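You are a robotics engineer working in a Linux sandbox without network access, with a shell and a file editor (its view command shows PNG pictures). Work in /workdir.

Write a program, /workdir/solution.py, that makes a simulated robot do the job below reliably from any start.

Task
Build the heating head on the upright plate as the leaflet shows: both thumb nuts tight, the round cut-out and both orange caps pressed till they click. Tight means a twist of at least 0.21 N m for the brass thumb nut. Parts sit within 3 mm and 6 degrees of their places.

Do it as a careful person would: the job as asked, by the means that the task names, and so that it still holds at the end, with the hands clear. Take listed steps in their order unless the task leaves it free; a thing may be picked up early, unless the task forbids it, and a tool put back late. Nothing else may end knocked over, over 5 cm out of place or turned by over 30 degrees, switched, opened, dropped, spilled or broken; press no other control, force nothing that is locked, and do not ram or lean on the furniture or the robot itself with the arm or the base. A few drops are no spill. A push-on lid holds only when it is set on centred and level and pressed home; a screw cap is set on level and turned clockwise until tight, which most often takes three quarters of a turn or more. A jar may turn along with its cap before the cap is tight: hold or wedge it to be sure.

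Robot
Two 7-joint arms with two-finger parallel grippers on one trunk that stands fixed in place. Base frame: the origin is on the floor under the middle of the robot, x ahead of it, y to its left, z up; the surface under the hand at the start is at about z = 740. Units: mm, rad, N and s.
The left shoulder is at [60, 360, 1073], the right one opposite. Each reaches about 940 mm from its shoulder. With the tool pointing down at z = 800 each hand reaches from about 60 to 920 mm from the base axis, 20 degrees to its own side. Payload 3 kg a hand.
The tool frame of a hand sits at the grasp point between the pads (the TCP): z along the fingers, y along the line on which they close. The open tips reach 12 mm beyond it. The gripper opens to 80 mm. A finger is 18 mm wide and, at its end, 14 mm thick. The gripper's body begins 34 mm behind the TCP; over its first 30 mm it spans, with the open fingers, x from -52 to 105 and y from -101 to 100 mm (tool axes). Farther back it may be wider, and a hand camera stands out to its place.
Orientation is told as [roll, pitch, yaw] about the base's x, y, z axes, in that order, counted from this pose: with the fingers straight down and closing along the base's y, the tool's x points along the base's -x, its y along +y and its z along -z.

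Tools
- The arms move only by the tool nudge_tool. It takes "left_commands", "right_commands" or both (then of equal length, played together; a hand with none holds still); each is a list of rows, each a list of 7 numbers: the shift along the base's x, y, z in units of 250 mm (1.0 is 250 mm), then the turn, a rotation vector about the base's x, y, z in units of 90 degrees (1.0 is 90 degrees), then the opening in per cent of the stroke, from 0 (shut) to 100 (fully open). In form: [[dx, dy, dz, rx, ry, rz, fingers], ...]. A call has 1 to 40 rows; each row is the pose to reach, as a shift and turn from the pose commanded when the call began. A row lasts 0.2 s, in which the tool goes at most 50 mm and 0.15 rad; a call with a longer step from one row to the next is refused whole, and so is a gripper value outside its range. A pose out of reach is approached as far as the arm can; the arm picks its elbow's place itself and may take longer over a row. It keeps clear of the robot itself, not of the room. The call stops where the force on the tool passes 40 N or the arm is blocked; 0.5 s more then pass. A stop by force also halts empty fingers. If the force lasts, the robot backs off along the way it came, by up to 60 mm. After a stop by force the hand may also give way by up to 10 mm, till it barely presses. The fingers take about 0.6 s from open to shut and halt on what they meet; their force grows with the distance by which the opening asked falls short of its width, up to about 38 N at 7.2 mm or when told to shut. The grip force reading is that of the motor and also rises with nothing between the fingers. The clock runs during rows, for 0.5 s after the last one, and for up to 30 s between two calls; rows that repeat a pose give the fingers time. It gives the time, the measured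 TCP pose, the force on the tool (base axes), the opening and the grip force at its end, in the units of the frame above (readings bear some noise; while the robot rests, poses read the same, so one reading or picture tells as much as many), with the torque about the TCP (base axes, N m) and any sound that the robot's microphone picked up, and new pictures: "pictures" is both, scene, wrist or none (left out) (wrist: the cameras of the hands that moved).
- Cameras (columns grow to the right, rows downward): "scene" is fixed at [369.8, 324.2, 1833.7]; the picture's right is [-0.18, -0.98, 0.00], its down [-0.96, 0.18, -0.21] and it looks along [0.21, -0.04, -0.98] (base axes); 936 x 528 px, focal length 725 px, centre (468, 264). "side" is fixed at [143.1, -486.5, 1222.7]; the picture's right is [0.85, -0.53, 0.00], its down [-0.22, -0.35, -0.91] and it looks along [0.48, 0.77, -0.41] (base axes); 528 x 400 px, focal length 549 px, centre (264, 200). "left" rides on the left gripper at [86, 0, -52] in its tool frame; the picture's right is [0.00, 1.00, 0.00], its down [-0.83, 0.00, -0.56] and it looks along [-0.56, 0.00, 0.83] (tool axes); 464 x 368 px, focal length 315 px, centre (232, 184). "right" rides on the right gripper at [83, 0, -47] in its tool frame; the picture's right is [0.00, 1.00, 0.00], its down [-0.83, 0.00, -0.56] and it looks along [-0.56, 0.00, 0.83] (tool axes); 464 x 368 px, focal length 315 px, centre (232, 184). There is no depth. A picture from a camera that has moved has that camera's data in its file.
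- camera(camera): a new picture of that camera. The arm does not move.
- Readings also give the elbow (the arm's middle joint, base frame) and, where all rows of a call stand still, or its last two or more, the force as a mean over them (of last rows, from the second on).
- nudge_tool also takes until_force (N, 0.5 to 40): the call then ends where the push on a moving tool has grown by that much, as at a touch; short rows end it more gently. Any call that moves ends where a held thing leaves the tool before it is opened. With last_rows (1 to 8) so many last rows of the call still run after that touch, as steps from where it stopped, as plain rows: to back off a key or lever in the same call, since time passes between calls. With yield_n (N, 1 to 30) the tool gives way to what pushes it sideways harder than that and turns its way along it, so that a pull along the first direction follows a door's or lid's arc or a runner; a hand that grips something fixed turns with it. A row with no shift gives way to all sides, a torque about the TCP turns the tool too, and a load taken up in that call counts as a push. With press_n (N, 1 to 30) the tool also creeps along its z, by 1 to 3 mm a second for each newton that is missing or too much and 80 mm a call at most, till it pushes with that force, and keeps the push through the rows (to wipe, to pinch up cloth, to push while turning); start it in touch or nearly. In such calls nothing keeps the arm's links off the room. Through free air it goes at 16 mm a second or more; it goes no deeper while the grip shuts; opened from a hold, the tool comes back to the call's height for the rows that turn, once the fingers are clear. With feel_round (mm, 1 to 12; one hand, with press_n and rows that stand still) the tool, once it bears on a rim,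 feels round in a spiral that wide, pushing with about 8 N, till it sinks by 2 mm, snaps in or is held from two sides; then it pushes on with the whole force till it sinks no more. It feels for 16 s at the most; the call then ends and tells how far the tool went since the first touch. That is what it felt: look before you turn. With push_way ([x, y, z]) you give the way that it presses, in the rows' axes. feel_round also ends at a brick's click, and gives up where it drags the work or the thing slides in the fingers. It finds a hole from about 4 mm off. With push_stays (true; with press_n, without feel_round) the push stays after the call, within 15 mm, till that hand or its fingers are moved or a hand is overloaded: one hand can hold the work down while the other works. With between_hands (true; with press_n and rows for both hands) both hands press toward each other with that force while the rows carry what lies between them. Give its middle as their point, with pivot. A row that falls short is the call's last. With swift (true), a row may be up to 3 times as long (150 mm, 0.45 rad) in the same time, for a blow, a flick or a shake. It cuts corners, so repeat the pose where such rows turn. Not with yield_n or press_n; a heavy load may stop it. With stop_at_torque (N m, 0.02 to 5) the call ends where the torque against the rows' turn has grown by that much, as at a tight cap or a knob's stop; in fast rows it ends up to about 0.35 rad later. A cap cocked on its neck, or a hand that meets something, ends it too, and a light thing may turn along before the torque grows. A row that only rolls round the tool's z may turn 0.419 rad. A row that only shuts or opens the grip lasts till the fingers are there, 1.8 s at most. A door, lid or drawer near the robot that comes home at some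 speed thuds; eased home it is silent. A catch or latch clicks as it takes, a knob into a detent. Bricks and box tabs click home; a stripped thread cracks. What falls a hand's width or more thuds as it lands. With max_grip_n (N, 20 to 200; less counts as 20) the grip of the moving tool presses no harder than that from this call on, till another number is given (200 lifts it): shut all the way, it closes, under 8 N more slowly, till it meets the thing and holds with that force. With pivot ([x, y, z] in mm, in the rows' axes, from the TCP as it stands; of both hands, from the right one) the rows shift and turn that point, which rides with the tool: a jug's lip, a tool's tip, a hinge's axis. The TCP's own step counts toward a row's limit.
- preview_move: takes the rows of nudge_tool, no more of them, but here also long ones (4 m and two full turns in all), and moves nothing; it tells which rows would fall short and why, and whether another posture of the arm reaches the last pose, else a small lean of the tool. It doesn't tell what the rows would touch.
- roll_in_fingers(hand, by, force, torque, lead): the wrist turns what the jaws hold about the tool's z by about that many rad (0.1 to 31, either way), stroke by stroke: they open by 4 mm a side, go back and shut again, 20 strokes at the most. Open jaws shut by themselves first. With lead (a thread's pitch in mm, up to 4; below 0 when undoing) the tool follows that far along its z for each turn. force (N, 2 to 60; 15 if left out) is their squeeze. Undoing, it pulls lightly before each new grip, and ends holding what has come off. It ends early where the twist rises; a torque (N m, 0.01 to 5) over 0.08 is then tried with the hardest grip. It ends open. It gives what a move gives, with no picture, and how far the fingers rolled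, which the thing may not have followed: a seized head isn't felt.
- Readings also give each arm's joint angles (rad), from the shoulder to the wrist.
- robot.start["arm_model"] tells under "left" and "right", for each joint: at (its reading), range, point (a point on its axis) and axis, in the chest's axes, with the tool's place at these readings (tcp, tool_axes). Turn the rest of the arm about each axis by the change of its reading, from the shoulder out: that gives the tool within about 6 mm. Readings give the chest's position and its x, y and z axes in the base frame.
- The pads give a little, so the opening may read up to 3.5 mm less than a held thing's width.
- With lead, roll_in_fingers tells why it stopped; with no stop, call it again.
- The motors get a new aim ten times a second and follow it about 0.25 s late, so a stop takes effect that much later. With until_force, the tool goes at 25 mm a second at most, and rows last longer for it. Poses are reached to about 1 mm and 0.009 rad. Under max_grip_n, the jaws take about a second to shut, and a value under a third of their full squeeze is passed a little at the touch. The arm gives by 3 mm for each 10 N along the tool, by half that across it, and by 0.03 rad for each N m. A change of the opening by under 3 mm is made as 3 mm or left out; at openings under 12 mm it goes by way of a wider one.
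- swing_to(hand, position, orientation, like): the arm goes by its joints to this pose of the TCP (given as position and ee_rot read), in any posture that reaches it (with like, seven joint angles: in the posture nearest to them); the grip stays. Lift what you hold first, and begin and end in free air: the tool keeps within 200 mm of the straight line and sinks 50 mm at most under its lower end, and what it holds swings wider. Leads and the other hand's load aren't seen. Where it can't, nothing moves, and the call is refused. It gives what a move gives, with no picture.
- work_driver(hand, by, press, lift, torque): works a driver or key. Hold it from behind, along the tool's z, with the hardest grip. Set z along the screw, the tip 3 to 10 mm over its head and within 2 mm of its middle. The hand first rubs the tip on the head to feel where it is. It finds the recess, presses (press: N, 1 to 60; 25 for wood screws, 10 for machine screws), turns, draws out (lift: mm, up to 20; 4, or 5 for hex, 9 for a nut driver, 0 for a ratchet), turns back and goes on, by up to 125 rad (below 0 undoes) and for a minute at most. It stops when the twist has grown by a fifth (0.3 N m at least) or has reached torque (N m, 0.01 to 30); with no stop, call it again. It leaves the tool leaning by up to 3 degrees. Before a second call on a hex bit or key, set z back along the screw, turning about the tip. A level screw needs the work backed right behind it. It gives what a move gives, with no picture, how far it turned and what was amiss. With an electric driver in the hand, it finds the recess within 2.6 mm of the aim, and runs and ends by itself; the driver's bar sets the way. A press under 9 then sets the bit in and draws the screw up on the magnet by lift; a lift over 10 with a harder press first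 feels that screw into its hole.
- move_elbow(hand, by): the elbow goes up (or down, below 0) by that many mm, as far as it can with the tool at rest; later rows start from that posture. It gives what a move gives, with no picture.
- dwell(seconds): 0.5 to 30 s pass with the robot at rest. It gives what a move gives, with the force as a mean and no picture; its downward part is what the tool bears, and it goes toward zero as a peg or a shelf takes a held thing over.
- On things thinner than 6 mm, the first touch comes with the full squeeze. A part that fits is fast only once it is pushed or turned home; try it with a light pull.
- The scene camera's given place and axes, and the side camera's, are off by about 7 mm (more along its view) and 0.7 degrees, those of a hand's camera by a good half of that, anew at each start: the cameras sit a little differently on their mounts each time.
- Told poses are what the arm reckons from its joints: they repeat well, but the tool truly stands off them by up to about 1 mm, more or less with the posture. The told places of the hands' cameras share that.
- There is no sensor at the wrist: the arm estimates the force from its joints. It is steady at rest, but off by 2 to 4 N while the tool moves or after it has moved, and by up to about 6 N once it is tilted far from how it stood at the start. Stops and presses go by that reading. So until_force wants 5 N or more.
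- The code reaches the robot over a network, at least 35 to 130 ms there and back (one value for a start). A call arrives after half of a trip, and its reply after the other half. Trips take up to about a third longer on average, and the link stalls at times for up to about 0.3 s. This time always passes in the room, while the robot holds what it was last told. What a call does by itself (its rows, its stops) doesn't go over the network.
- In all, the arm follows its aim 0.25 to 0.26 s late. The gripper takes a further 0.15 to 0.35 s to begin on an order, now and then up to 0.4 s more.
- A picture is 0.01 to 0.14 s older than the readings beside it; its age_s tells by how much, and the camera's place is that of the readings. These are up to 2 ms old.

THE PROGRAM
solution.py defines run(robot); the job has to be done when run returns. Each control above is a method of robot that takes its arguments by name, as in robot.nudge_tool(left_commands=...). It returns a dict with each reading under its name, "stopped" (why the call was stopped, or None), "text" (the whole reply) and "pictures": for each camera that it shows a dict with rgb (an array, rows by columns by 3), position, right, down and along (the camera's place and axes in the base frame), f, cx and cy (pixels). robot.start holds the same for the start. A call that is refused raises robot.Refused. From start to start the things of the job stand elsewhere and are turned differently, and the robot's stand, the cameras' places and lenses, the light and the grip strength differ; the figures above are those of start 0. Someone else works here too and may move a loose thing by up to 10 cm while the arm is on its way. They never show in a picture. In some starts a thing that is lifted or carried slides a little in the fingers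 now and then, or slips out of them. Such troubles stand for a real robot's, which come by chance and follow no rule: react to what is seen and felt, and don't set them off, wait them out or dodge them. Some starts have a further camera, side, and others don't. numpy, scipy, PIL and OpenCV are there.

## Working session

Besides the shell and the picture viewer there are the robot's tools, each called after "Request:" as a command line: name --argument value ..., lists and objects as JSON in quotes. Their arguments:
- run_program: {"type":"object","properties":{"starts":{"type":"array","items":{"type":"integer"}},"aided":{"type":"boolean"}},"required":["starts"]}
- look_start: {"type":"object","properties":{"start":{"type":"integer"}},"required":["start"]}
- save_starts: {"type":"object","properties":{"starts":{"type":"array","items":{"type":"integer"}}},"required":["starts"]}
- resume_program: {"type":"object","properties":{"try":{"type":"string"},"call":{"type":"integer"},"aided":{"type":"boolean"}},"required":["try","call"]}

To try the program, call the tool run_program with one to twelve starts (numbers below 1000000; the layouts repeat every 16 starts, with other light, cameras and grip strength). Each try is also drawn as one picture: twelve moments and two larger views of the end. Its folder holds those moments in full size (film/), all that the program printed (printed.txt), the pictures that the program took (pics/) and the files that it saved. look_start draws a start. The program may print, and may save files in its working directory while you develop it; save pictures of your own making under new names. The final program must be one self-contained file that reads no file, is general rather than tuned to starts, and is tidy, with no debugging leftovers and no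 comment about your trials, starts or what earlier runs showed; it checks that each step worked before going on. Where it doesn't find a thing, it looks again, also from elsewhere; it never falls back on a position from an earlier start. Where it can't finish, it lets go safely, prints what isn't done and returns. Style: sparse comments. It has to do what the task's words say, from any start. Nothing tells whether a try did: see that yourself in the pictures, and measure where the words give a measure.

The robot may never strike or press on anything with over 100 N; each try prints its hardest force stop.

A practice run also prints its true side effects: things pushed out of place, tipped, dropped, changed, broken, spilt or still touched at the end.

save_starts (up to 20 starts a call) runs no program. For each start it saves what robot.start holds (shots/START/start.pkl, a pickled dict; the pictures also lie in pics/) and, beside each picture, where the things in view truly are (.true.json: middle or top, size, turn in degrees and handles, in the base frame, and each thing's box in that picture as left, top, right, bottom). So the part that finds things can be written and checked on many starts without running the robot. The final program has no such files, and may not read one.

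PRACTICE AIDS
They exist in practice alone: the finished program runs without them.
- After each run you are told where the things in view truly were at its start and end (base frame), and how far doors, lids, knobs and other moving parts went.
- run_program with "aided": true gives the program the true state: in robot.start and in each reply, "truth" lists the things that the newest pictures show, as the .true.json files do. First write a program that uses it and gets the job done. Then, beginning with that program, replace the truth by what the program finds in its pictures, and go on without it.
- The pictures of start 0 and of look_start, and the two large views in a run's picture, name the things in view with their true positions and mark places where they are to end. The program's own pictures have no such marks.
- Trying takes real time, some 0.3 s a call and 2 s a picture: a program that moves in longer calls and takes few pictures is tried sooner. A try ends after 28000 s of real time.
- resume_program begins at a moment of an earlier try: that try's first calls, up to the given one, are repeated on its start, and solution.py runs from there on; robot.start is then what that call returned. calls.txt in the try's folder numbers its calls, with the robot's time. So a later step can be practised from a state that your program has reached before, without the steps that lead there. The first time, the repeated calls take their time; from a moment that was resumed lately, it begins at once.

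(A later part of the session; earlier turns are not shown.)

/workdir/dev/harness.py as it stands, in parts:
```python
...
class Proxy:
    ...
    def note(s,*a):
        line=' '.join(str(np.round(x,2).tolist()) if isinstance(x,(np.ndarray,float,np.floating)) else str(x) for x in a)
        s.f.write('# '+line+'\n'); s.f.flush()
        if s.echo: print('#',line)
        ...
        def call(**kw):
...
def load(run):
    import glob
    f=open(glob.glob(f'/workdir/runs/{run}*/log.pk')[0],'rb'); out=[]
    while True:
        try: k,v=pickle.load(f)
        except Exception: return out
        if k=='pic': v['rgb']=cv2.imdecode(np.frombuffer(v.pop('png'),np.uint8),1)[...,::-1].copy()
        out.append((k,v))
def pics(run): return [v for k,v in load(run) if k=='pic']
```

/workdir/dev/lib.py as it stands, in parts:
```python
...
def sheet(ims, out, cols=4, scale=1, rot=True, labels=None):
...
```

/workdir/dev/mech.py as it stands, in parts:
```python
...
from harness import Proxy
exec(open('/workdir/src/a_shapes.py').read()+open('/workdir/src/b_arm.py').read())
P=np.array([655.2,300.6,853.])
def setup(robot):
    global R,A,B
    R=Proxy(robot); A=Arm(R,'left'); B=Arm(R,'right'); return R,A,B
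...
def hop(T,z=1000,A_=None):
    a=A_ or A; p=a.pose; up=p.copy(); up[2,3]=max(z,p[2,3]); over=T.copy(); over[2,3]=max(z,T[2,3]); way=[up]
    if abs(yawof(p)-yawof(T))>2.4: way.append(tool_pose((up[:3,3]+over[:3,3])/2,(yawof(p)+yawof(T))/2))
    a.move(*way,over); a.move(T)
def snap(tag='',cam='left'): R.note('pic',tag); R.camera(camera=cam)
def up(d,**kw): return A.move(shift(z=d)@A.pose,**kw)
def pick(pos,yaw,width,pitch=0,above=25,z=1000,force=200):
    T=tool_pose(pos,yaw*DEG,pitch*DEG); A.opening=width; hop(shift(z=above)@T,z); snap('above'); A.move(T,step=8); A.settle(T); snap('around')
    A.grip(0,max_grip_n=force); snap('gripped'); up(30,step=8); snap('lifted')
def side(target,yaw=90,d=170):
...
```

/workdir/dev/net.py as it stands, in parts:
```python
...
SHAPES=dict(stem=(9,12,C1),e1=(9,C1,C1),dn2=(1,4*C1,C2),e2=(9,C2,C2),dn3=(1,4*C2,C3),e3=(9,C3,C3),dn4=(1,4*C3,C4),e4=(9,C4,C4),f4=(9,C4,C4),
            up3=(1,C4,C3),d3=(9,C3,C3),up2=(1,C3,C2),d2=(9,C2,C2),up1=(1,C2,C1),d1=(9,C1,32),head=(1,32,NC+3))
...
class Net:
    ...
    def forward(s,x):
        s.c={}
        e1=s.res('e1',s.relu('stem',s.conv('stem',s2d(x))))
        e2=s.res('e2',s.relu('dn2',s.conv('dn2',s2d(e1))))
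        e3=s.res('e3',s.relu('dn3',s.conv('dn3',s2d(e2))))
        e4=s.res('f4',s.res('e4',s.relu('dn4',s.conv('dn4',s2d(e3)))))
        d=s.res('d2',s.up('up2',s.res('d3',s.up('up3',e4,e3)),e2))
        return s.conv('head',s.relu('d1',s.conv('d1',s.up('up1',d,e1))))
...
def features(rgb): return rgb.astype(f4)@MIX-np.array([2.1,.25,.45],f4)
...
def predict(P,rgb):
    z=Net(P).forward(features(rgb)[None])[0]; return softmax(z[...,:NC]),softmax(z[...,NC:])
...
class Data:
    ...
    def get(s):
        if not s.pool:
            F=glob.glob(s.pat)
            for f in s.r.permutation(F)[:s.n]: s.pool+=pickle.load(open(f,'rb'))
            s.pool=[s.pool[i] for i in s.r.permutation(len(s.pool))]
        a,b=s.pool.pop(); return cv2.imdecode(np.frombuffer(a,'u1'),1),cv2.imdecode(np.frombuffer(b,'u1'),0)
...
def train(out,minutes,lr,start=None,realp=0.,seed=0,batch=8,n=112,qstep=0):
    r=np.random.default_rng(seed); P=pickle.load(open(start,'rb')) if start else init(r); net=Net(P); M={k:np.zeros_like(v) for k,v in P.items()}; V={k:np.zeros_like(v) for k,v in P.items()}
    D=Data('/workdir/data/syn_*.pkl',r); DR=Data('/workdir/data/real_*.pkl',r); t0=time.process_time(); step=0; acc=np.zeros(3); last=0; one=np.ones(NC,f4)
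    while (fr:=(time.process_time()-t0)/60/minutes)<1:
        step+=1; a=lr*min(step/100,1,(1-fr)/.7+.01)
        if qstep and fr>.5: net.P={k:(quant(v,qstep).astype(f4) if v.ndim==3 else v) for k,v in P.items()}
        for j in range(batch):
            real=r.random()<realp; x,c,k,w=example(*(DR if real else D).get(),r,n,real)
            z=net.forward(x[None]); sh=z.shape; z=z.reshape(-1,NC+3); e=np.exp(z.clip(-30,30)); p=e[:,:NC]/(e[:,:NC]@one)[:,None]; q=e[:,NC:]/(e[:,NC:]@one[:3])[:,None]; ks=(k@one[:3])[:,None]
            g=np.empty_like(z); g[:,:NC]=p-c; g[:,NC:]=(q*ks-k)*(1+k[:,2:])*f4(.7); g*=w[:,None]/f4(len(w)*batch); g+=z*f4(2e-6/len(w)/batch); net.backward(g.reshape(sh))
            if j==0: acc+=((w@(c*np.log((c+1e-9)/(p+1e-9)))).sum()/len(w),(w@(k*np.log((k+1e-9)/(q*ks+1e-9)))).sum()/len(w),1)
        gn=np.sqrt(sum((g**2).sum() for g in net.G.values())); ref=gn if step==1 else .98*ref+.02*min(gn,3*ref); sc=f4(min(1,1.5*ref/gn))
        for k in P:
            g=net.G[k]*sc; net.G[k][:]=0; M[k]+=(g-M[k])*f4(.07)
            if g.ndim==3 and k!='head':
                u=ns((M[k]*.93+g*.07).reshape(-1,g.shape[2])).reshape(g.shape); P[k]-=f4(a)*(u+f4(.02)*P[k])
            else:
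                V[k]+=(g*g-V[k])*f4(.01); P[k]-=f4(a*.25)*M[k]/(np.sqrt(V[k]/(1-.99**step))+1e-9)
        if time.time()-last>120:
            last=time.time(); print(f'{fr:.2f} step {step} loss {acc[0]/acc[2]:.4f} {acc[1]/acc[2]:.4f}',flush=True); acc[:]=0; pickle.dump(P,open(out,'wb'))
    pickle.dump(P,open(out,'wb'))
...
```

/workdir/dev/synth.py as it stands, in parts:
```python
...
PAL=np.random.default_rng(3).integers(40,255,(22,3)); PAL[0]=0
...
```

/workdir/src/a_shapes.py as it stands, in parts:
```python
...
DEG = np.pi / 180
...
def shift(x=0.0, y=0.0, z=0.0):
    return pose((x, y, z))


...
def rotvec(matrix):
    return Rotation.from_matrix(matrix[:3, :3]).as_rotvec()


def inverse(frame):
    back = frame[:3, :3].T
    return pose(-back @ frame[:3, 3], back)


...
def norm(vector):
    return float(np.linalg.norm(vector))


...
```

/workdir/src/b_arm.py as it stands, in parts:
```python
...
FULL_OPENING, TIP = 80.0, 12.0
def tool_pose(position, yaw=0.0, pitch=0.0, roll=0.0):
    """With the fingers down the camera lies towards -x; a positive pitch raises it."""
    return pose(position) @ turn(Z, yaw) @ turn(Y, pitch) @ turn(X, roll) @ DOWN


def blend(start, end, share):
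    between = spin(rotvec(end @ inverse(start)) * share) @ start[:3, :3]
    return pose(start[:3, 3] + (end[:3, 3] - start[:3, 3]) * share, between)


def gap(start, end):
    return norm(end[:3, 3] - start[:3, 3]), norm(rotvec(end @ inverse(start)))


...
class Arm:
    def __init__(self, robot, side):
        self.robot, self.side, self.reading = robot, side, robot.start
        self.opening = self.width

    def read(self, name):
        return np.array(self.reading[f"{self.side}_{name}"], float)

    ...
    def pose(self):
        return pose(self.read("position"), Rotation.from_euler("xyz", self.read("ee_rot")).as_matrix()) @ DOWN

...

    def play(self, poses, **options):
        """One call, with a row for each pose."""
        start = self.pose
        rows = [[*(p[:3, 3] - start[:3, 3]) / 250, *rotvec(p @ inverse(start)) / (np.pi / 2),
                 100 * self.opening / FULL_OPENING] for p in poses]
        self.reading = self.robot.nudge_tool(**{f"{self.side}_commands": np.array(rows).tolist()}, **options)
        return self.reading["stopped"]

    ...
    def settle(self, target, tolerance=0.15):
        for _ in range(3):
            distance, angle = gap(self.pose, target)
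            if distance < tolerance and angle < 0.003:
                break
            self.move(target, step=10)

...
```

```bash
cd /workdir; cat > dev/show.py <<'E'
import sys; sys.path.insert(0,'/workdir/dev')
from harness import *
from lib import sheet
P=pics(sys.argv[1]); 
if len(sys.argv)>2: P=[p for p in P if eval(sys.argv[2],dict(n=p['n']))]
sc=float(sys.argv[3]) if len(sys.argv)>3 else .66
crop=len(sys.argv)>4
sheet([p['rgb'][140:,112:352] if crop and p['side']=='left' else p['rgb'] if p['side'] in('left','right') else p['rgb'][::-1,::-1] for p in P],'/workdir/v/a.png',cols=int(1860/((240 if crop else 464)*sc)),scale=sc,labels=[p['n'] for p in P])
E
cut -c1-170 runs/008_start0/calls.log | grep -v camera; python3 dev/show.py 008; cat /tmp/n1.log
```

```text
1 t=4 r 11r d=(-59.4 -432.9 -9.6) g=80.0  -> (350.2 -399.3 1099.8) rot(0.000 0.000 0.000) F(1.0 0.2 0.9) w=80.0 gf=0 
# element
2 t=6 l 9r d=(265.4 150.8 -95.4) g=56.0  -> (632.2 525.0 999.9) rot(-0.002 0.005 0.002) F(-1.2 -0.1 0.0) w=56.2 gf=0 
3 t=8 l 3r d=(-0.2 0.0 -111.9) g=56.0  -> (631.7 524.6 888.4) rot(0.000 0.000 0.002) F(-0.8 -0.9 -0.3) w=56.2 gf=0 
# pic above
5 t=9 l 4r d=(0.3 0.4 -30.4) g=56.0  -> (632.5 524.9 858.0) rot(-0.002 -0.005 -0.005) F(0.2 -1.3 0.0) w=56.2 gf=0 
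6 t=10 l 1r d=(-0.5 0.1 0.0) g=56.0  -> (631.7 526.2 858.0) rot(0.000 0.004 0.004) F(0.4 -0.9 0.4) w=56.2 gf=0 
7 t=11 l 1r d=(0.3 -1.2 0.0) g=56.0  -> (632.1 524.5 857.8) rot(0.000 -0.005 -0.005) F(0.1 -1.0 0.7) w=56.2 gf=0 
8 t=12 l 1r d=(-0.1 0.5 0.2) g=56.0  -> (632.4 524.5 858.0) rot(0.002 0.003 0.003) F(-0.2 -1.2 0.2) w=56.2 gf=0 
# pic around
10 t=14 l 2r d=(0.0 0.0 0.0) g=0.0 max_grip_n=200 -> (631.8 524.8 857.7) rot(0.002 0.003 0.003) F(-0.1 -1.3 -0.3) w=41.0 gf=38 
# pic gripped
12 t=16 l 4r d=(0.0 0.0 30.0) g=0.0  -> (631.4 525.1 888.2) rot(0.002 0.005 0.003) F(0.5 0.1 -1.0) w=41.0 gf=38 
# pic lifted
14 t=18 l 4r d=(0.0 0.0 50.0) g=0.0  -> (631.6 525.0 938.2) rot(0.002 0.005 0.003) F(-0.7 -0.7 -1.6) w=41.0 gf=38 
15 t=20 l 8r d=(23.6 -224.4 61.8) g=0.0  -> (655.2 300.4 999.7) rot(0.004 -0.003 -0.002) F(-0.3 0.6 -1.6) w=41.0 gf=38 
16 t=21 l 1r d=(0.0 0.2 -26.7) g=0.0  -> (655.5 300.0 973.6) rot(0.002 -0.005 -0.002) F(0.1 -0.4 -0.5) w=41.0 gf=38 
17 t=22 l 1r d=(-0.3 0.6 -0.6) g=0.0  -> (655.8 301.1 972.8) rot(-0.005 0.007 -0.002) F(-0.8 -0.5 -1.1) w=41.0 gf=38 
18 t=22 l 1r d=(-0.6 -0.5 0.2) g=0.0  -> (654.4 301.0 972.8) rot(0.002 -0.005 0.007) F(-1.1 -0.3 -1.3) w=41.0 gf=38 
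19 t=23 l 1r d=(0.8 -0.4 0.2) g=0.0  -> (655.4 299.9 972.4) rot(0.003 0.003 -0.002) F(-0.6 -0.2 -1.0) w=41.0 gf=38 
# pic over slot
21 t=25 l 5r d=(-0.2 0.7 -19.4) g=0.0 until_force=6 -> (655.5 300.9 953.1) rot(-0.004 0.000 -0.002) F(0.3 -0.9 -1.6) w=41.0 gf=38 
# pic in
23 t=28 l 12r d=(-0.3 -0.3 -55.1) g=0.0 until_force=6 -> (654.7 300.5 905.7) rot(-0.004 -0.001 -0.002) F(0.7 -1.1 -0.6) w=41.0 gf=38 stopped in row 12 (left hand): the fo
# pic down
25 t=30 l 2r d=(0.0 0.0 0.0) g=52.0  -> (654.6 300.5 905.7) rot(-0.004 -0.001 -0.002) F(-0.2 -1.1 -0.7) w=52.3 gf=0 
# pic open
27 t=32 l 3r d=(0.0 0.0 30.0) g=52.0  -> (654.6 300.4 935.4) rot(-0.004 -0.001 -0.002) F(0.0 -0.7 -0.2) w=52.3 gf=0 
# pic left
# link
29 t=35 l 15r d=(-177.6 219.6 64.6) g=30.0  -> (476.7 519.6 999.5) rot(0.003 -0.004 -1.571) F(-0.8 -0.6 0.2) w=30.0 gf=0 
30 t=37 l 5r d=(0.3 0.4 -199.5) g=30.0  -> (477.4 520.7 801.0) rot(0.000 0.004 -1.569) F(-1.6 0.1 -0.3) w=30.0 gf=0 
# pic above
32 t=39 l 4r d=(-0.4 -0.7 -26.0) g=30.0  -> (477.3 520.3 774.1) rot(0.000 0.003 -1.567) F(-0.3 -1.2 0.1) w=30.0 gf=0 
33 t=40 l 1r d=(-0.3 -0.3 0.9) g=30.0  -> (477.1 519.5 775.3) rot(0.000 -0.004 -1.576) F(-0.5 -1.1 -0.1) w=30.0 gf=0 
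34 t=40 l 1r d=(-0.1 0.5 -0.3) g=30.0  -> (477.1 519.6 775.4) rot(0.001 0.003 -1.567) F(-0.4 -0.9 0.0) w=30.0 gf=0 
35 t=41 l 1r d=(-0.1 0.4 -0.4) g=30.0  -> (476.1 520.6 774.7) rot(0.000 -0.004 -1.567) F(-0.6 -0.9 -0.2) w=30.0 gf=0 
# pic around
37 t=43 l 2r d=(0.0 0.0 0.0) g=0.0 max_grip_n=200 -> (476.2 520.7 774.7) rot(0.000 -0.004 -1.567) F(-0.4 -0.7 0.0) w=12.1 gf=38 
# pic gripped
39 t=44 l 4r d=(0.0 0.0 30.0) g=0.0  -> (476.4 520.6 804.5) rot(-0.002 -0.004 -1.569) F(-0.2 -1.4 -0.2) w=12.1 gf=38 
# pic lifted
41 t=48 l 12r d=(178.8 -183.0 195.5) g=0.0  -> (655.9 337.1 1000.3) rot(0.003 0.005 -1.572) F(-1.6 -0.6 -0.7) w=12.1 gf=38 
42 t=49 l 3r d=(-0.7 0.5 -108.3) g=0.0  -> (654.8 337.9 892.3) rot(0.002 -0.003 -1.573) F(-0.2 -0.6 0.1) w=12.1 gf=38 
43 t=50 l 1r d=(0.4 -0.3 -0.3) g=0.0  -> (655.2 338.1 891.9) rot(0.000 -0.003 -1.573) F(0.6 -0.8 -0.5) w=12.1 gf=38 
44 t=51 l 1r d=(0.0 -0.5 0.1) g=0.0  -> (655.2 337.4 891.6) rot(-0.007 0.005 -1.564) F(0.3 -0.6 -0.3) w=12.1 gf=38 
45 t=52 l 1r d=(0.0 0.2 0.4) g=0.0  -> (655.0 337.3 891.7) rot(0.005 0.000 -1.574) F(0.7 -0.2 -0.8) w=12.1 gf=38 
# pic over
47 t=55 l 8r d=(0.2 0.3 -29.7) g=0.0 until_force=6 -> (655.8 337.5 866.6) rot(-0.004 0.000 -1.574) F(0.3 -1.4 -0.3) w=12.1 gf=38 stopped in row 8 (left hand): the force o
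# pic down
49 t=56 l 2r d=(0.0 0.0 0.0) g=22.0  -> (655.8 337.5 866.6) rot(-0.004 0.000 -1.574) F(0.4 -1.6 -0.3) w=21.8 gf=0 
# pic open
51 t=58 l 4r d=(0.0 0.0 40.0) g=22.0  -> (655.3 337.7 905.9) rot(-0.004 0.000 -1.574) F(-0.9 -1.4 -0.9) w=21.8 gf=0 
# pic left
# sensor
53 t=60 l 7r d=(-133.3 74.3 94.1) g=30.0  -> (521.8 412.3 1001.0) rot(0.005 -0.002 -1.567) F(-1.3 -1.1 -0.3) w=30.0 gf=0 
54 t=62 l 5r d=(0.2 -0.3 -193.0) g=30.0  -> (522.3 411.8 808.3) rot(-0.002 -0.002 -1.574) F(-1.3 -0.8 0.2) w=30.0 gf=0 
# pic above
56 t=63 l 4r d=(-0.3 0.2 -25.3) g=30.0  -> (522.3 411.8 782.2) rot(-0.002 0.000 -1.574) F(-0.5 -2.2 0.8) w=30.0 gf=0 
57 t=64 l 1r d=(-0.3 0.2 0.8) g=30.0  -> (521.4 412.1 783.2) rot(-0.002 0.000 -1.565) F(-0.3 -1.6 0.3) w=30.0 gf=0 
58 t=65 l 1r d=(0.6 -0.1 -0.2) g=30.0  -> (522.1 411.6 783.2) rot(0.005 -0.002 -1.576) F(-0.4 -1.0 0.2) w=30.0 gf=0 
59 t=66 l 1r d=(-0.1 0.4 -0.2) g=30.0  -> (522.7 412.8 783.1) rot(0.000 0.009 -1.565) F(-0.5 -1.1 0.5) w=30.0 gf=0 
# pic around
61 t=68 l 2r d=(0.0 0.0 0.0) g=0.0 max_grip_n=200 -> (522.6 412.7 783.3) rot(-0.002 0.009 -1.565) F(-0.7 -0.8 0.9) w=11.7 gf=38 
# pic gripped
63 t=69 l 4r d=(0.0 0.0 30.0) g=0.0  -> (521.6 412.4 812.0) rot(-0.002 0.009 -1.567) F(0.7 -0.5 -0.6) w=11.7 gf=38 
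# pic lifted
65 t=72 l 10r d=(133.6 -148.8 188.0) g=0.0  -> (656.3 263.7 1000.3) rot(0.002 -0.009 -1.571) F(-1.0 -1.3 -0.3) w=11.7 gf=39 
66 t=73 l 3r d=(-1.1 -0.1 -100.3) g=0.0  -> (654.9 263.4 900.0) rot(-0.002 0.000 -1.570) F(0.0 -1.0 -0.1) w=11.7 gf=38 
67 t=74 l 1r d=(0.3 0.2 0.0) g=0.0  -> (654.7 263.7 900.2) rot(-0.002 0.002 -1.570) F(-0.1 -1.1 -0.2) w=11.7 gf=38 
68 t=75 l 1r d=(0.5 -0.1 -0.2) g=0.0  -> (655.8 263.6 900.1) rot(-0.002 0.002 -1.570) F(-0.2 -1.1 0.1) w=11.7 gf=38 
69 t=76 l 1r d=(-0.6 0.0 -0.1) g=0.0  -> (654.7 263.5 900.1) rot(0.009 0.000 -1.570) F(-0.2 -0.6 -0.2) w=11.7 gf=38 
# pic over
71 t=78 l 10r d=(0.5 0.1 -38.1) g=0.0 until_force=6 -> (655.6 263.7 876.6) rot(-0.002 0.001 -1.571) F(-1.7 -0.3 0.3) w=11.7 gf=38 stopped in row 9 (left hand): the force 
# pic down
73 t=80 l 2r d=(0.0 0.0 0.0) g=22.0  -> (654.7 263.7 876.6) rot(-0.002 0.001 -1.571) F(-1.3 -0.5 0.0) w=21.8 gf=0 
# pic open
75 t=81 l 4r d=(0.0 0.0 40.0) g=22.0  -> (654.9 263.8 916.0) rot(-0.002 0.001 -1.571) F(-0.9 -0.4 -0.6) w=21.8 gf=0 
# pic left
0.00 step 1 loss 7.7849 0.3369
0.05 step 2142 loss 0.7958 0.2604
0.10 step 4430 loss 0.6392 0.2169
```

View /workdir/v/a.png

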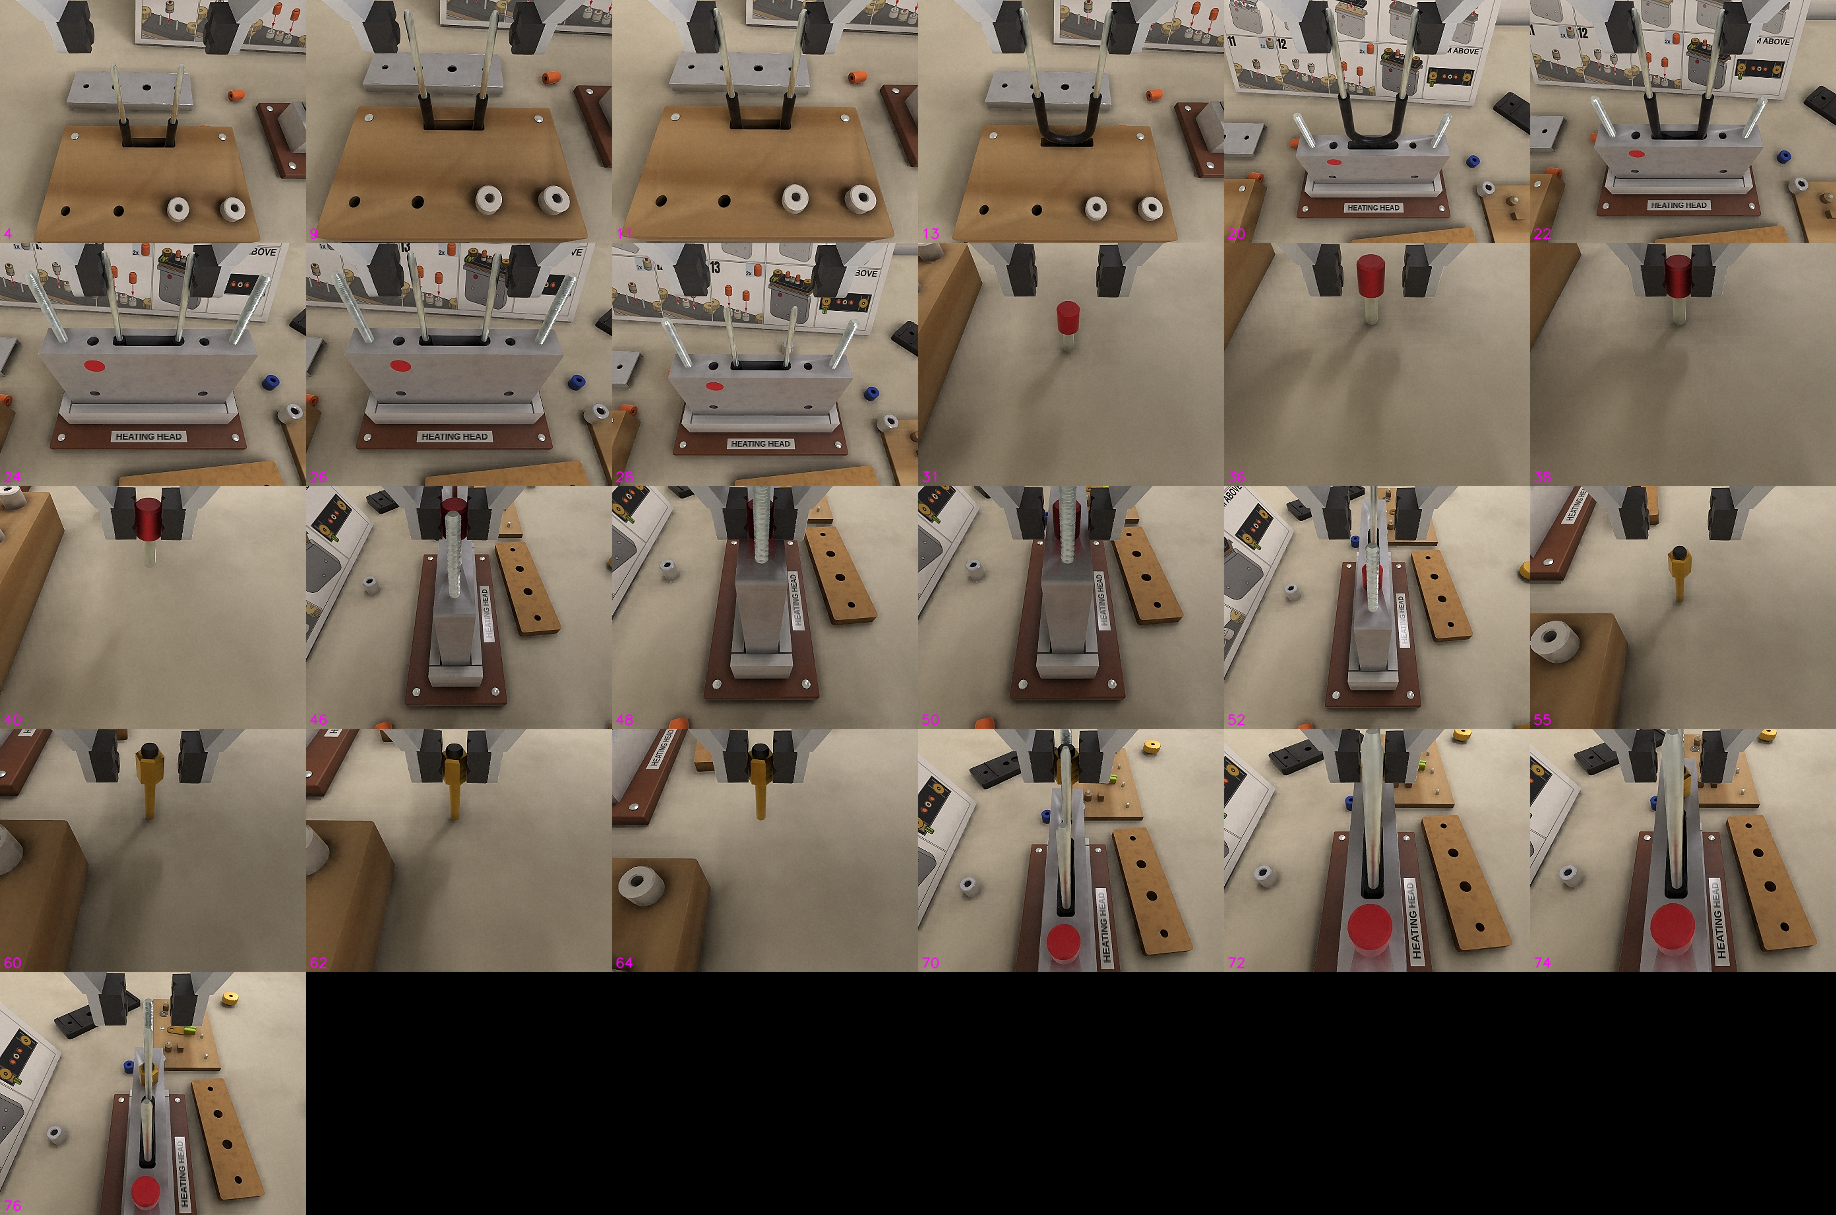

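```bash
cd /workdir; cat > solution.py <<'E'
import sys; sys.path.insert(0,'/workdir/dev')
from mech import *
def run(robot):
    R,A,B=setup(robot)
    C=A.pose; out=open('fine.txt','w')
    def go(T,n,rest=0,tag='',**kw):
        nonlocal C
        rows=[[*(p[:3,3]-C[:3,3])/250,*rotvec(p@inverse(C))/(np.pi/2),100] for p in [blend(C,T,min(1,(i+1)/n)) for i in range(n+rest)]]
        d=T[:3,3]-C[:3,3]; A.reading=R.nudge_tool(left_commands=np.array(rows).tolist(),**kw); C=T; say(f'{tag} {np.round(d,2)} n={n}+{rest}')
    def say(tag): print(f'{tag:40s}',np.round(A.position-C[:3,3],1),np.round(rotvec(A.pose@inverse(C))*1000,0),np.round(A.joints*1000).astype(int),file=out,flush=True)
    def dwell(s): A.reading=R.dwell(seconds=s); say(f'dwell {s}')
    T=tool_pose((655,300,1000),-90*DEG); go(T,14); dwell(1); dwell(2); go(T,1); go(T,3)
    for d in ((.2,0,0),)*5+((-.2,0,0),)*5+((0,.3,0),)*4+((0,-.3,0),)*4:
        go(shift(*d)@C,1)
    for i in range(5): go(shift(z=-3)@C,3)
    for i in range(3): go(shift(z=-3)@C,3,tag='uf',until_force=6)
    for i in range(3): go(shift(z=10)@C,3,3); dwell(1)
    for i in range(6): go(shift(z=-.3)@C,1); R.camera(camera='left')
E
```

```text
(no output)
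```

Request:
run_program --starts '[0]'

```text
start 0: the program ran to its end; ended at 53 s after 49 calls; force stops 0; side effects: none; picture: runs/009_start0/film.png
truly, at the start (base frame, mm): hairpin heating element middle [632.0, 525.0, 804.0], turned -90.0 degrees; brass heat sensor middle [522.0, 412.0, 763.0], turned 21.0 degrees; red thermal link middle [477.0, 520.0, 758.0], turned 118.0 degrees; blue ceramic bead middle [684.0, 158.0, 746.0], turned -140.0 degrees; steel spacer middle [758.0, 261.0, 749.0], turned -62.0 degrees; white ceramic bush middle [574.0, 503.0, 775.0], turned -90.0 degrees; blue ceramic bead middle [655.0, -139.0, 746.0], turned -8.0 degrees; steel spacer middle [642.0, 156.0, 757.0], turned 92.0 degrees; white ceramic bush middle [574.0, 463.0, 775.0], turned -90.0 degrees; steel heat shield middle [722.0, 548.0, 746.0], turned -91.0 degrees; brown insulating pad middle [571.0, 252.0, 745.0], turned 95.0 degrees; black flange middle [744.0, 29.0, 746.0], turned 40.0 degrees; yellow earth tag middle [605.0, 83.0, 753.0], turned -102.0 degrees; steel washer middle [632.0, 38.0, 749.0], turned -94.0 degrees; brass thumb nut middle [507.0, -10.0, 747.0], turned -165.0 degrees; orange terminal cap middle [714.0, 417.0, 746.0], turned -75.0 degrees
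truly, at the end (base frame, mm): hairpin heating element middle [632.0, 525.0, 804.0], turned -90.0 degrees; brass heat sensor middle [522.0, 412.0, 763.0], turned 21.0 degrees; red thermal link middle [477.0, 520.0, 758.0], turned 118.0 degrees; blue ceramic bead middle [684.0, 158.0, 746.0], turned -140.0 degrees; steel spacer middle [758.0, 261.0, 749.0], turned -62.0 degrees; white ceramic bush middle [574.0, 503.0, 775.0], turned -90.0 degrees; blue ceramic bead middle [655.0, -139.0, 746.0], turned -8.0 degrees; steel spacer middle [642.0, 156.0, 757.0], turned 92.0 degrees; white ceramic bush middle [574.0, 463.0, 775.0], turned -90.0 degrees; steel heat shield middle [722.0, 548.0, 746.0], turned -91.0 degrees; brown insulating pad middle [571.0, 252.0, 745.0], turned 95.0 degrees; black flange middle [744.0, 29.0, 746.0], turned 40.0 degrees; yellow earth tag middle [605.0, 83.0, 753.0], turned -102.0 degrees; steel washer middle [632.0, 38.0, 749.0], turned -94.0 degrees; brass thumb nut middle [507.0, -10.0, 747.0], turned -165.0 degrees; orange terminal cap middle [714.0, 417.0, 746.0], turned -75.0 degrees
```

```bash
cd /workdir; cat runs/009*/fine.txt
```

```text
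 [288.4 -74.2 -95.4] n=14+0              [0.2 0.1 0. ] [ 2.  4. -0.] [  218   225  -124  1967    31   955 -1492]
dwell 1                                  [-0.1  0.2 -0.1] [2. 0. 2.] [  218   222  -124  1972    31   949 -1489]
dwell 2                                  [-0.1  0.2 -0.1] [2. 0. 2.] [  218   222  -124  1972    31   949 -1489]
 [0. 0. 0.] n=1+0                        [-0.1  0.2 -0.1] [2. 0. 2.] [  218   222  -124  1972    31   949 -1489]
 [0. 0. 0.] n=3+0                        [-0.1  0.2 -0.2] [2. 0. 2.] [  218   222  -124  1972    31   949 -1489]
 [0.2 0.  0. ] n=1+0                     [-0.3  0.2 -0.1] [2. 0. 2.] [  218   222  -124  1972    31   949 -1489]
 [0.2 0.  0. ] n=1+0                     [-0.5  0.2 -0.1] [2. 0. 2.] [  218   222  -124  1972    31   949 -1489]
 [0.2 0.  0. ] n=1+0                     [ 0.3 -0.1 -0.5] [2. 0. 2.] [  218   225  -124  1967    33   951 -1491]
 [0.2 0.  0. ] n=1+0                     [-0.  -0.1 -0.4] [2. 0. 2.] [  218   225  -124  1967    33   951 -1491]
 [0.2 0.  0. ] n=1+0                     [-0.2 -0.1 -0.5] [2. 0. 2.] [  218   225  -124  1967    33   951 -1491]
 [-0.2  0.   0. ] n=1+0                  [-0.  -0.1 -0.5] [2. 0. 2.] [  218   225  -124  1967    33   951 -1491]
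 [-0.2  0.   0. ] n=1+0                  [ 0.2 -0.1 -0.5] [2. 0. 2.] [  218   225  -124  1967    33   951 -1491]
 [-0.2  0.   0. ] n=1+0                  [ 0.4 -0.1 -0.5] [2. 0. 2.] [  218   225  -124  1967    33   951 -1491]
 [-0.2  0.   0. ] n=1+0                  [ 0.6 -0.1 -0.5] [2. 0. 2.] [  218   225  -124  1967    33   951 -1491]
 [-0.2  0.   0. ] n=1+0                  [-0.2  0.1 -0.3] [2. 0. 2.] [  218   222  -124  1972    31   949 -1489]
 [0.  0.3 0. ] n=1+0                     [-0.2 -0.2 -0.4] [2. 0. 2.] [  218   222  -124  1972    31   949 -1489]
 [0.  0.3 0. ] n=1+0                     [-0.2 -0.5 -0.4] [2. 0. 2.] [  218   222  -124  1972    31   949 -1489]
 [0.  0.3 0. ] n=1+0                     [ 0.1  0.4 -0.4] [2. 0. 2.] [  216   223  -124  1972    31   949 -1492]
 [0.  0.3 0. ] n=1+0                     [ 0.1 -0.  -0.4] [2. 0. 2.] [  218   223  -124  1972    31   949 -1491]
 [ 0.  -0.3  0. ] n=1+0                  [ 0.1  0.3 -0.4] [2. 0. 2.] [  218   223  -124  1972    31   949 -1491]
 [ 0.  -0.3  0. ] n=1+0                  [ 0.1  0.6 -0.4] [2. 0. 2.] [  218   223  -124  1972    31   949 -1491]
 [ 0.  -0.3  0. ] n=1+0                  [ 0.  -0.3 -0.5] [2. 0. 2.] [  218   222  -124  1972    31   949 -1489]
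 [ 0.  -0.3  0. ] n=1+0                  [ 0.   0.1 -0.4] [2. 0. 2.] [  218   222  -124  1972    31   949 -1489]
 [ 0.  0. -3.] n=3+0                     [-0.1  0.  -0.3] [2. 0. 2.] [  218   227  -124  1974    33   944 -1491]
 [ 0.  0. -3.] n=3+0                     [0.  0.2 0.2] [2. 0. 2.] [  218   230  -124  1976    33   937 -1491]
 [ 0.  0. -3.] n=3+0                     [0.  0.3 0. ] [2. 0. 2.] [  216   234  -122  1979    33   930 -1491]
 [ 0.  0. -3.] n=3+0                     [0.1 0.3 0.4] [2. 0. 2.] [  216   237  -122  1981    35   925 -1491]
 [ 0.  0. -3.] n=3+0                     [ 0.2  0.3 -0.5] [2. 0. 2.] [  216   243  -122  1984    35   916 -1492]
uf [ 0.  0. -3.] n=3+0                   [0.4 0.2 0.5] [2. 0. 2.] [  216   246  -122  1986    35   913 -1492]
uf [ 0.  0. -3.] n=3+0                   [ 0.3  0.3 -0.2] [2. 0. 2.] [  215   251  -120  1990    37   904 -1492]
uf [ 0.  0. -3.] n=3+0                   [0.5 0.2 0.4] [2. 0. 2.] [  215   255  -120  1991    37   899 -1494]
 [ 0.  0. 10.] n=3+3                     [ 0.1  0.5 -0.3] [2. 0. 2.] [  215   241  -120  1984    35   920 -1492]
dwell 1                                  [ 0.1  0.5 -0.3] [2. 0. 2.] [  215   241  -120  1984    35   920 -1492]
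 [ 0.  0. 10.] n=3+3                     [-0.2  0.5 -0.1] [2. 0. 2.] [  215   227  -120  1976    31   942 -1491]
dwell 1                                  [-0.2  0.5 -0.1] [2. 0. 2.] [  215   227  -120  1976    31   942 -1491]
 [ 0.  0. 10.] n=3+3                     [-0.2  0.   0.2] [2. 0. 2.] [  213   215  -119  1965    30   965 -1489]
dwell 1                                  [-0.2  0.   0.2] [2. 0. 2.] [  213   215  -119  1965    30   965 -1489]
 [ 0.   0.  -0.3] n=1+0                  [-0.2  0.   0.4] [2. 0. 2.] [  213   215  -119  1965    30   965 -1489]
 [ 0.   0.  -0.3] n=1+0                  [-0.4  0.3 -0.3] [2. 0. 2.] [  213   216  -119  1965    30   962 -1489]
 [ 0.   0.  -0.3] n=1+0                  [-0.4  0.3  0.2] [2. 0. 2.] [  213   215  -119  1965    30   962 -1489]
 [ 0.   0.  -0.3] n=1+0                  [-0.4  0.3  0.4] [2. 0. 2.] [  213   215  -119  1965    30   962 -1489]
 [ 0.   0.  -0.3] n=1+0                  [-0.1  0.4 -0.6] [2. 0. 2.] [  213   216  -119  1967    30   960 -1489]
 [ 0.   0.  -0.3] n=1+0                  [-0.1  0.4 -0.1] [2. 0. 2.] [  213   216  -119  1967    30   960 -1489]
```

```bash
cd /workdir; python3 - <<'E'
s=open('src/b_arm.py').read()
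s=s.replace("        self.opening = self.width\n","        self.opening, self.aim = self.width, self.pose\n")
a=s.index('    def play(')
s=s[:a]+'''    def call(self, control, **arguments):
        """Runs a control that leaves the tool at a place of its own choosing."""
        self.reading = getattr(self.robot, control)(hand=self.side, **arguments)
        self.aim = self.pose
        return self.reading["text"]

    def play(self, poses, **options):
        """One call with a row for each pose; tells why it ended early, if it did."""
        rows = [[*(p[:3, 3] - self.aim[:3, 3]) / 250, *rotvec(p @ inverse(self.aim)) / (np.pi / 2),
                 100 * self.opening / FULL_OPENING] for p in poses]
        self.reading = self.robot.nudge_tool(**{f"{self.side}_commands": np.array(rows).tolist()}, **options)
        distance, angle = gap(self.pose, poses[-1])
        stopped = self.reading["stopped"]
        if stopped or "press_n" in options or "yield_n" in options:
            self.aim = self.pose
        elif distance > 1.3 + 0.3 * norm(self.force) or angle > 0.015:
            self.aim, stopped = self.pose, "off course"
        else:
            self.aim = blend(poses[-1], self.pose, 0.2 if norm(self.force) < 3 else 0)
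        return stopped

    def move(self, *waypoints, step=40.0, rest=0, **options):
        """Straight lines through the waypoints; tells why the move ended early, if it did."""
        poses = [self.aim]
        for end in waypoints:
            start = poses[-1]
            distance, angle = gap(start, end)
            count = int(max(1, np.ceil(distance / step), np.ceil(angle / 0.13)))
            poses += [blend(start, end, (i + 1) / count) for i in range(count)]
        poses = poses[1:] + poses[-1:] * rest
        for first in range(0, len(poses), 36):
            stopped = self.play(poses[first:first + 36], **options)
            if stopped:
                return stopped
        return None

    def grip(self, opening, **options):
        self.opening = float(np.clip(opening, 0, FULL_OPENING))
        self.play([self.aim] * 2, **options)
'''
open('src/b_arm.py','w').write(s)
s=open('dev/mech.py').read()
s=s.replace("A.settle(T); ","").replace("p=a.pose;","p=a.aim;").replace("shift(z=d)@A.pose","shift(z=d)@A.aim").replace("a.move(*way,over); a.move(T)","a.move(*way,over)\n    if a.move(T)=='off course': a.move(T)")
s=s.replace("snap('around')\n","\n").replace(" snap('gripped');","")
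s+='''
def place(T,depth,opening,z=1000,lift=40):
    hop(T,z); snap('over'); A.move(shift(z=-depth)@T,step=3,until_force=6); snap('down'); A.grip(opening); up(lift,step=10); snap('left')
'''
open('dev/mech.py','w').write(s)
E
cat > solution.py <<'E'
import sys; sys.path.insert(0,'/workdir/dev')
from mech import *
def run(robot):
    R,A,B=setup(robot)
    for xy,y,yaw in (((684,158),19,-90),((655,-139),-19,-90)):
        R.note('bead')
        pick((*xy,753.5),yaw,30)
        place(tool_pose(P+(0,y,59+13.5+3),-90*DEG),28,22)
    for xyz,y in (((758,261,755),56),((642,156,763),-56)):
        R.note('spacer')
        pick(xyz,-90 if y<0 else 0,30) if y<0 else pick(xyz,90,30)
        place(tool_pose(P+(0,y,48+15+3),-90*DEG),34,24)
    hop(tool_pose(P+(-10,0,70),0)); snap('front')
E
```

```text
(no output)
```

```bash
cd /workdir/dev; cat /tmp/n1.log; cat > seg.py <<'E'
import sys; sys.path.insert(0,'/workdir/dev')
from net import *
from synth import PAL
from lib import sheet, load
from harness import pics
def paint(P,rgb):
    p,k=predict(P,rgb); c=(p@PAL)*(k@np.array([.7,1,.35])*(1-p[...,[0,1,20,21]].sum(-1))+p[...,[0,1,20,21]].sum(-1))[...,None]
    return cv2.resize(c.astype('u1'),None,fx=2,fy=2)
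if __name__=='__main__':
    P=pickle.load(open(sys.argv[1],'rb')); ims=eval(sys.argv[2]); sc=float(sys.argv[3]) if len(sys.argv)>3 else .66
    out=[]
    for p in ims: out+=[p['rgb'],paint(P,p['rgb'])]
    sheet(out,'../v/a.png',cols=int(1860/464/sc)//2*2,scale=sc)
E
python3 seg.py n1.pkl "[load(f'006_start{s}')[k] for s,k in ((1,3),(1,6),(3,3),(3,6),(6,9),(6,12),(8,2),(9,4),(10,13))]+[pics('008')[k] for k in (4,8,12)]"
```

```text
0.00 step 1 loss 7.7849 0.3369
0.05 step 2142 loss 0.7958 0.2604
0.10 step 4430 loss 0.6392 0.2169
0.15 step 6525 loss 0.6139 0.2135
0.20 step 8644 loss 0.5938 0.2086
```

View /workdir/v/a.png

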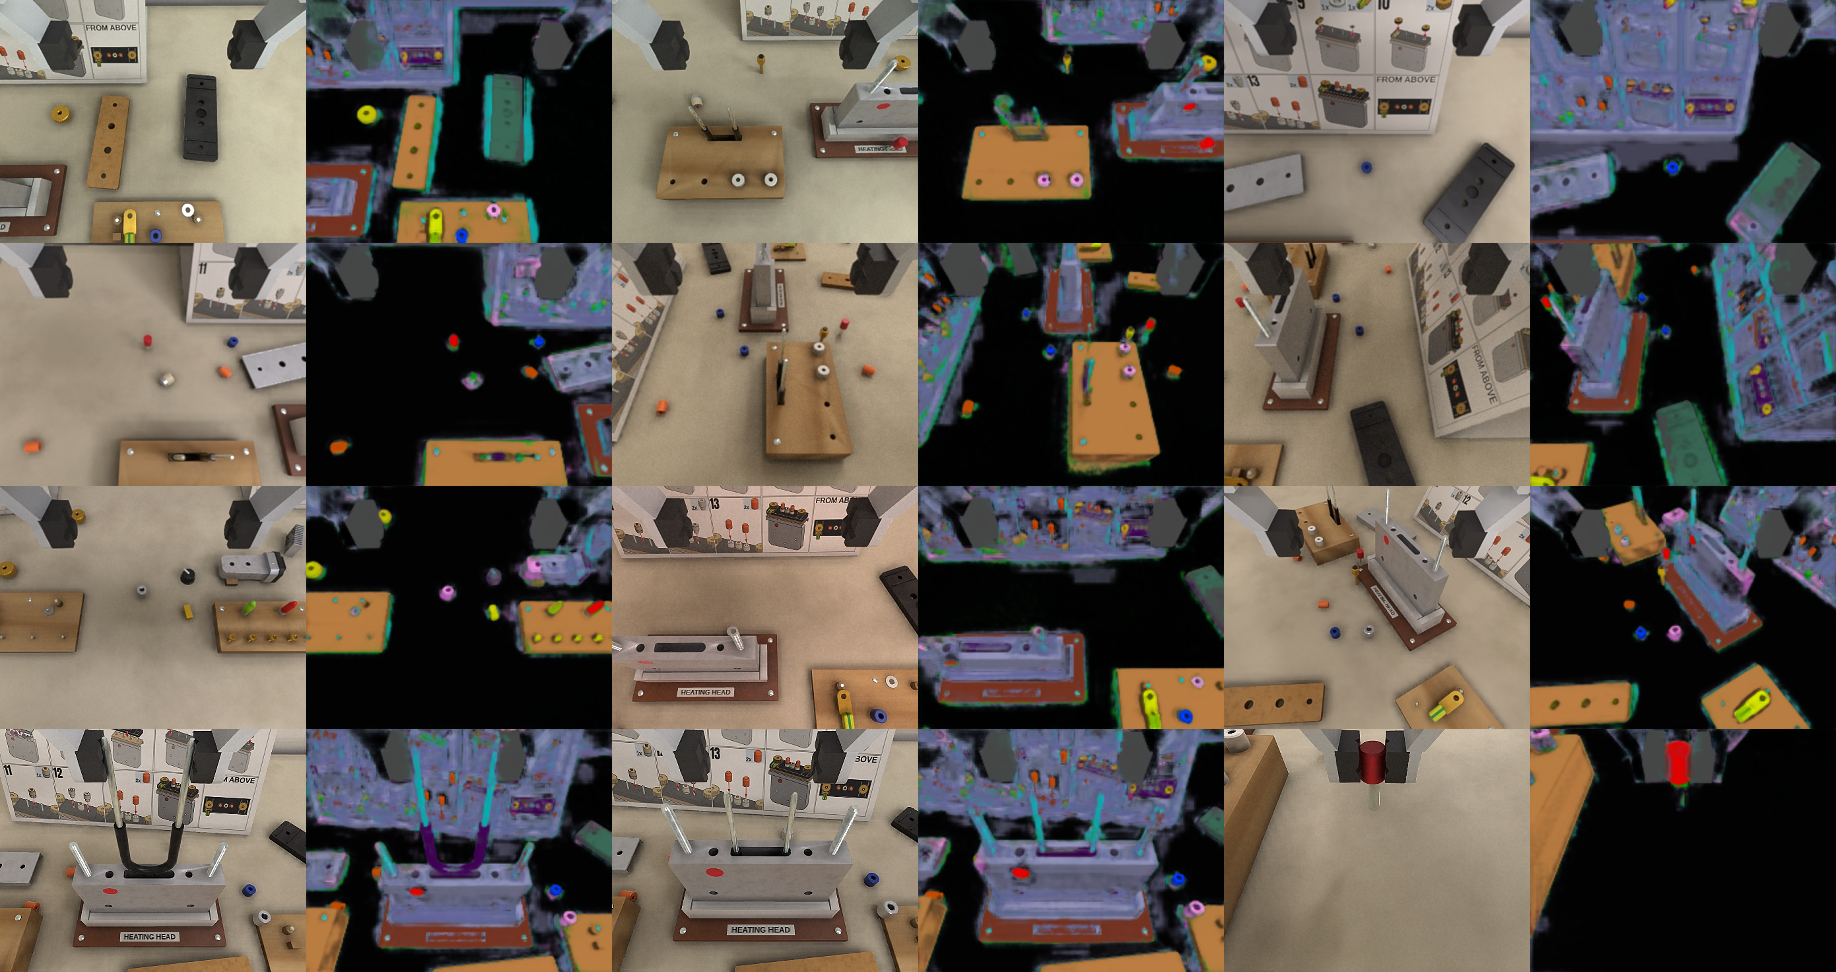

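```bash
cd /workdir/dev; pkill -f net.py; cat > /tmp/t.py <<'E'
import sys; sys.path.insert(0,'/workdir/dev')
from net import *
from lib import load
P=pickle.load(open(sys.argv[1],'rb')); n=Net(P); z=n.forward(features(load('006_start1')[6]['rgb'])[None])
for k in SHAPES:
    a=n.c.get(k+'r'); print(k,'sv',np.linalg.svd(P[k].reshape(-1,P[k].shape[2]),compute_uv=False)[[0,-1]].round(2),*(('rms',np.sqrt((a**2).mean()).round(2),'on',(a>0).mean().round(3),'dead',(a.max((0,1,2))==0).sum()) if a is not None else ()))
print(z.std())
E
python3 /tmp/t.py n1.pkl; sed -i 's/if time.time()-last>120:/if time.time()-last>min(120,minutes*12):/' net.py; for lr in 0.006 0.002; do python3 net.py "out='t$lr.pkl',minutes=1.5,lr=$lr"; done; python3 /tmp/t.py t0.006.pkl
```

```text
stem sv [5.3 0.9] rms 0.44 on 0.165 dead 0
e1 sv [4.66 0.97] rms 0.66 on 0.469 dead 0
dn2 sv [4.94 0.09] rms 0.26 on 0.042 dead 5
e2 sv [4.84 1.22] rms 0.34 on 0.292 dead 0
dn3 sv [4.24 0.11] rms 0.36 on 0.092 dead 7
e3 sv [5.11 1.37] rms 0.38 on 0.174 dead 0
dn4 sv [4.41 0.13] rms 0.59 on 0.197 dead 3
e4 sv [5.16 1.28] rms 1.03 on 0.13 dead 2
f4 sv [6.87 0.84] rms 0.59 on 0.009 dead 32
up3 sv [3.13 0.  ]
d3 sv [4.94 1.49] rms 0.62 on 0.154 dead 0
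up2 sv [2.01 0.08]
d2 sv [3.69 1.11] rms 0.55 on 0.078 dead 0
up1 sv [2.12 0.14]
d1 sv [3.67 0.61] rms 2.09 on 0.421 dead 0
head sv [6.23 0.09]
4.027495
0.00 step 1 loss 7.5290 7.4616
0.20 step 308 loss 1.2768 0.3924
0.40 step 651 loss 0.7001 0.2489
0.59 step 989 loss 0.6671 0.2237
0.79 step 1334 loss 0.4994 0.1839
0.99 step 1663 loss 0.4674 0.1811
0.00 step 1 loss 5.9297 1.8379
0.20 step 287 loss 1.7588 0.5320
0.39 step 577 loss 0.7789 0.2481
0.59 step 874 loss 0.6931 0.2319
0.79 step 1141 loss 0.6122 0.2454
0.98 step 1405 loss 0.5876 0.2058
stem sv [2.14 0.64] rms 0.31 on 0.421 dead 0
e1 sv [1.47 0.55] rms 0.41 on 0.519 dead 0
dn2 sv [1.96 0.53] rms 0.26 on 0.321 dead 0
e2 sv [1.38 0.57] rms 0.3 on 0.488 dead 0
dn3 sv [2.02 0.53] rms 0.23 on 0.34 dead 0
e3 sv [1.47 0.6 ] rms 0.26 on 0.435 dead 0
dn4 sv [2.02 0.64] rms 0.22 on 0.265 dead 0
e4 sv [1.43 0.62] rms 0.25 on 0.424 dead 0
f4 sv [1.45 0.63] rms 0.29 on 0.459 dead 0
up3 sv [1.55 0.01]
d3 sv [1.43 0.57] rms 0.47 on 0.423 dead 0
up2 sv [1.38 0.15]
d2 sv [1.41 0.59] rms 0.95 on 0.546 dead 0
up1 sv [1.39 0.16]
d1 sv [2.14 0.72] rms 2.88 on 0.594 dead 0
head sv [2.79 0.25]
4.5995064
```

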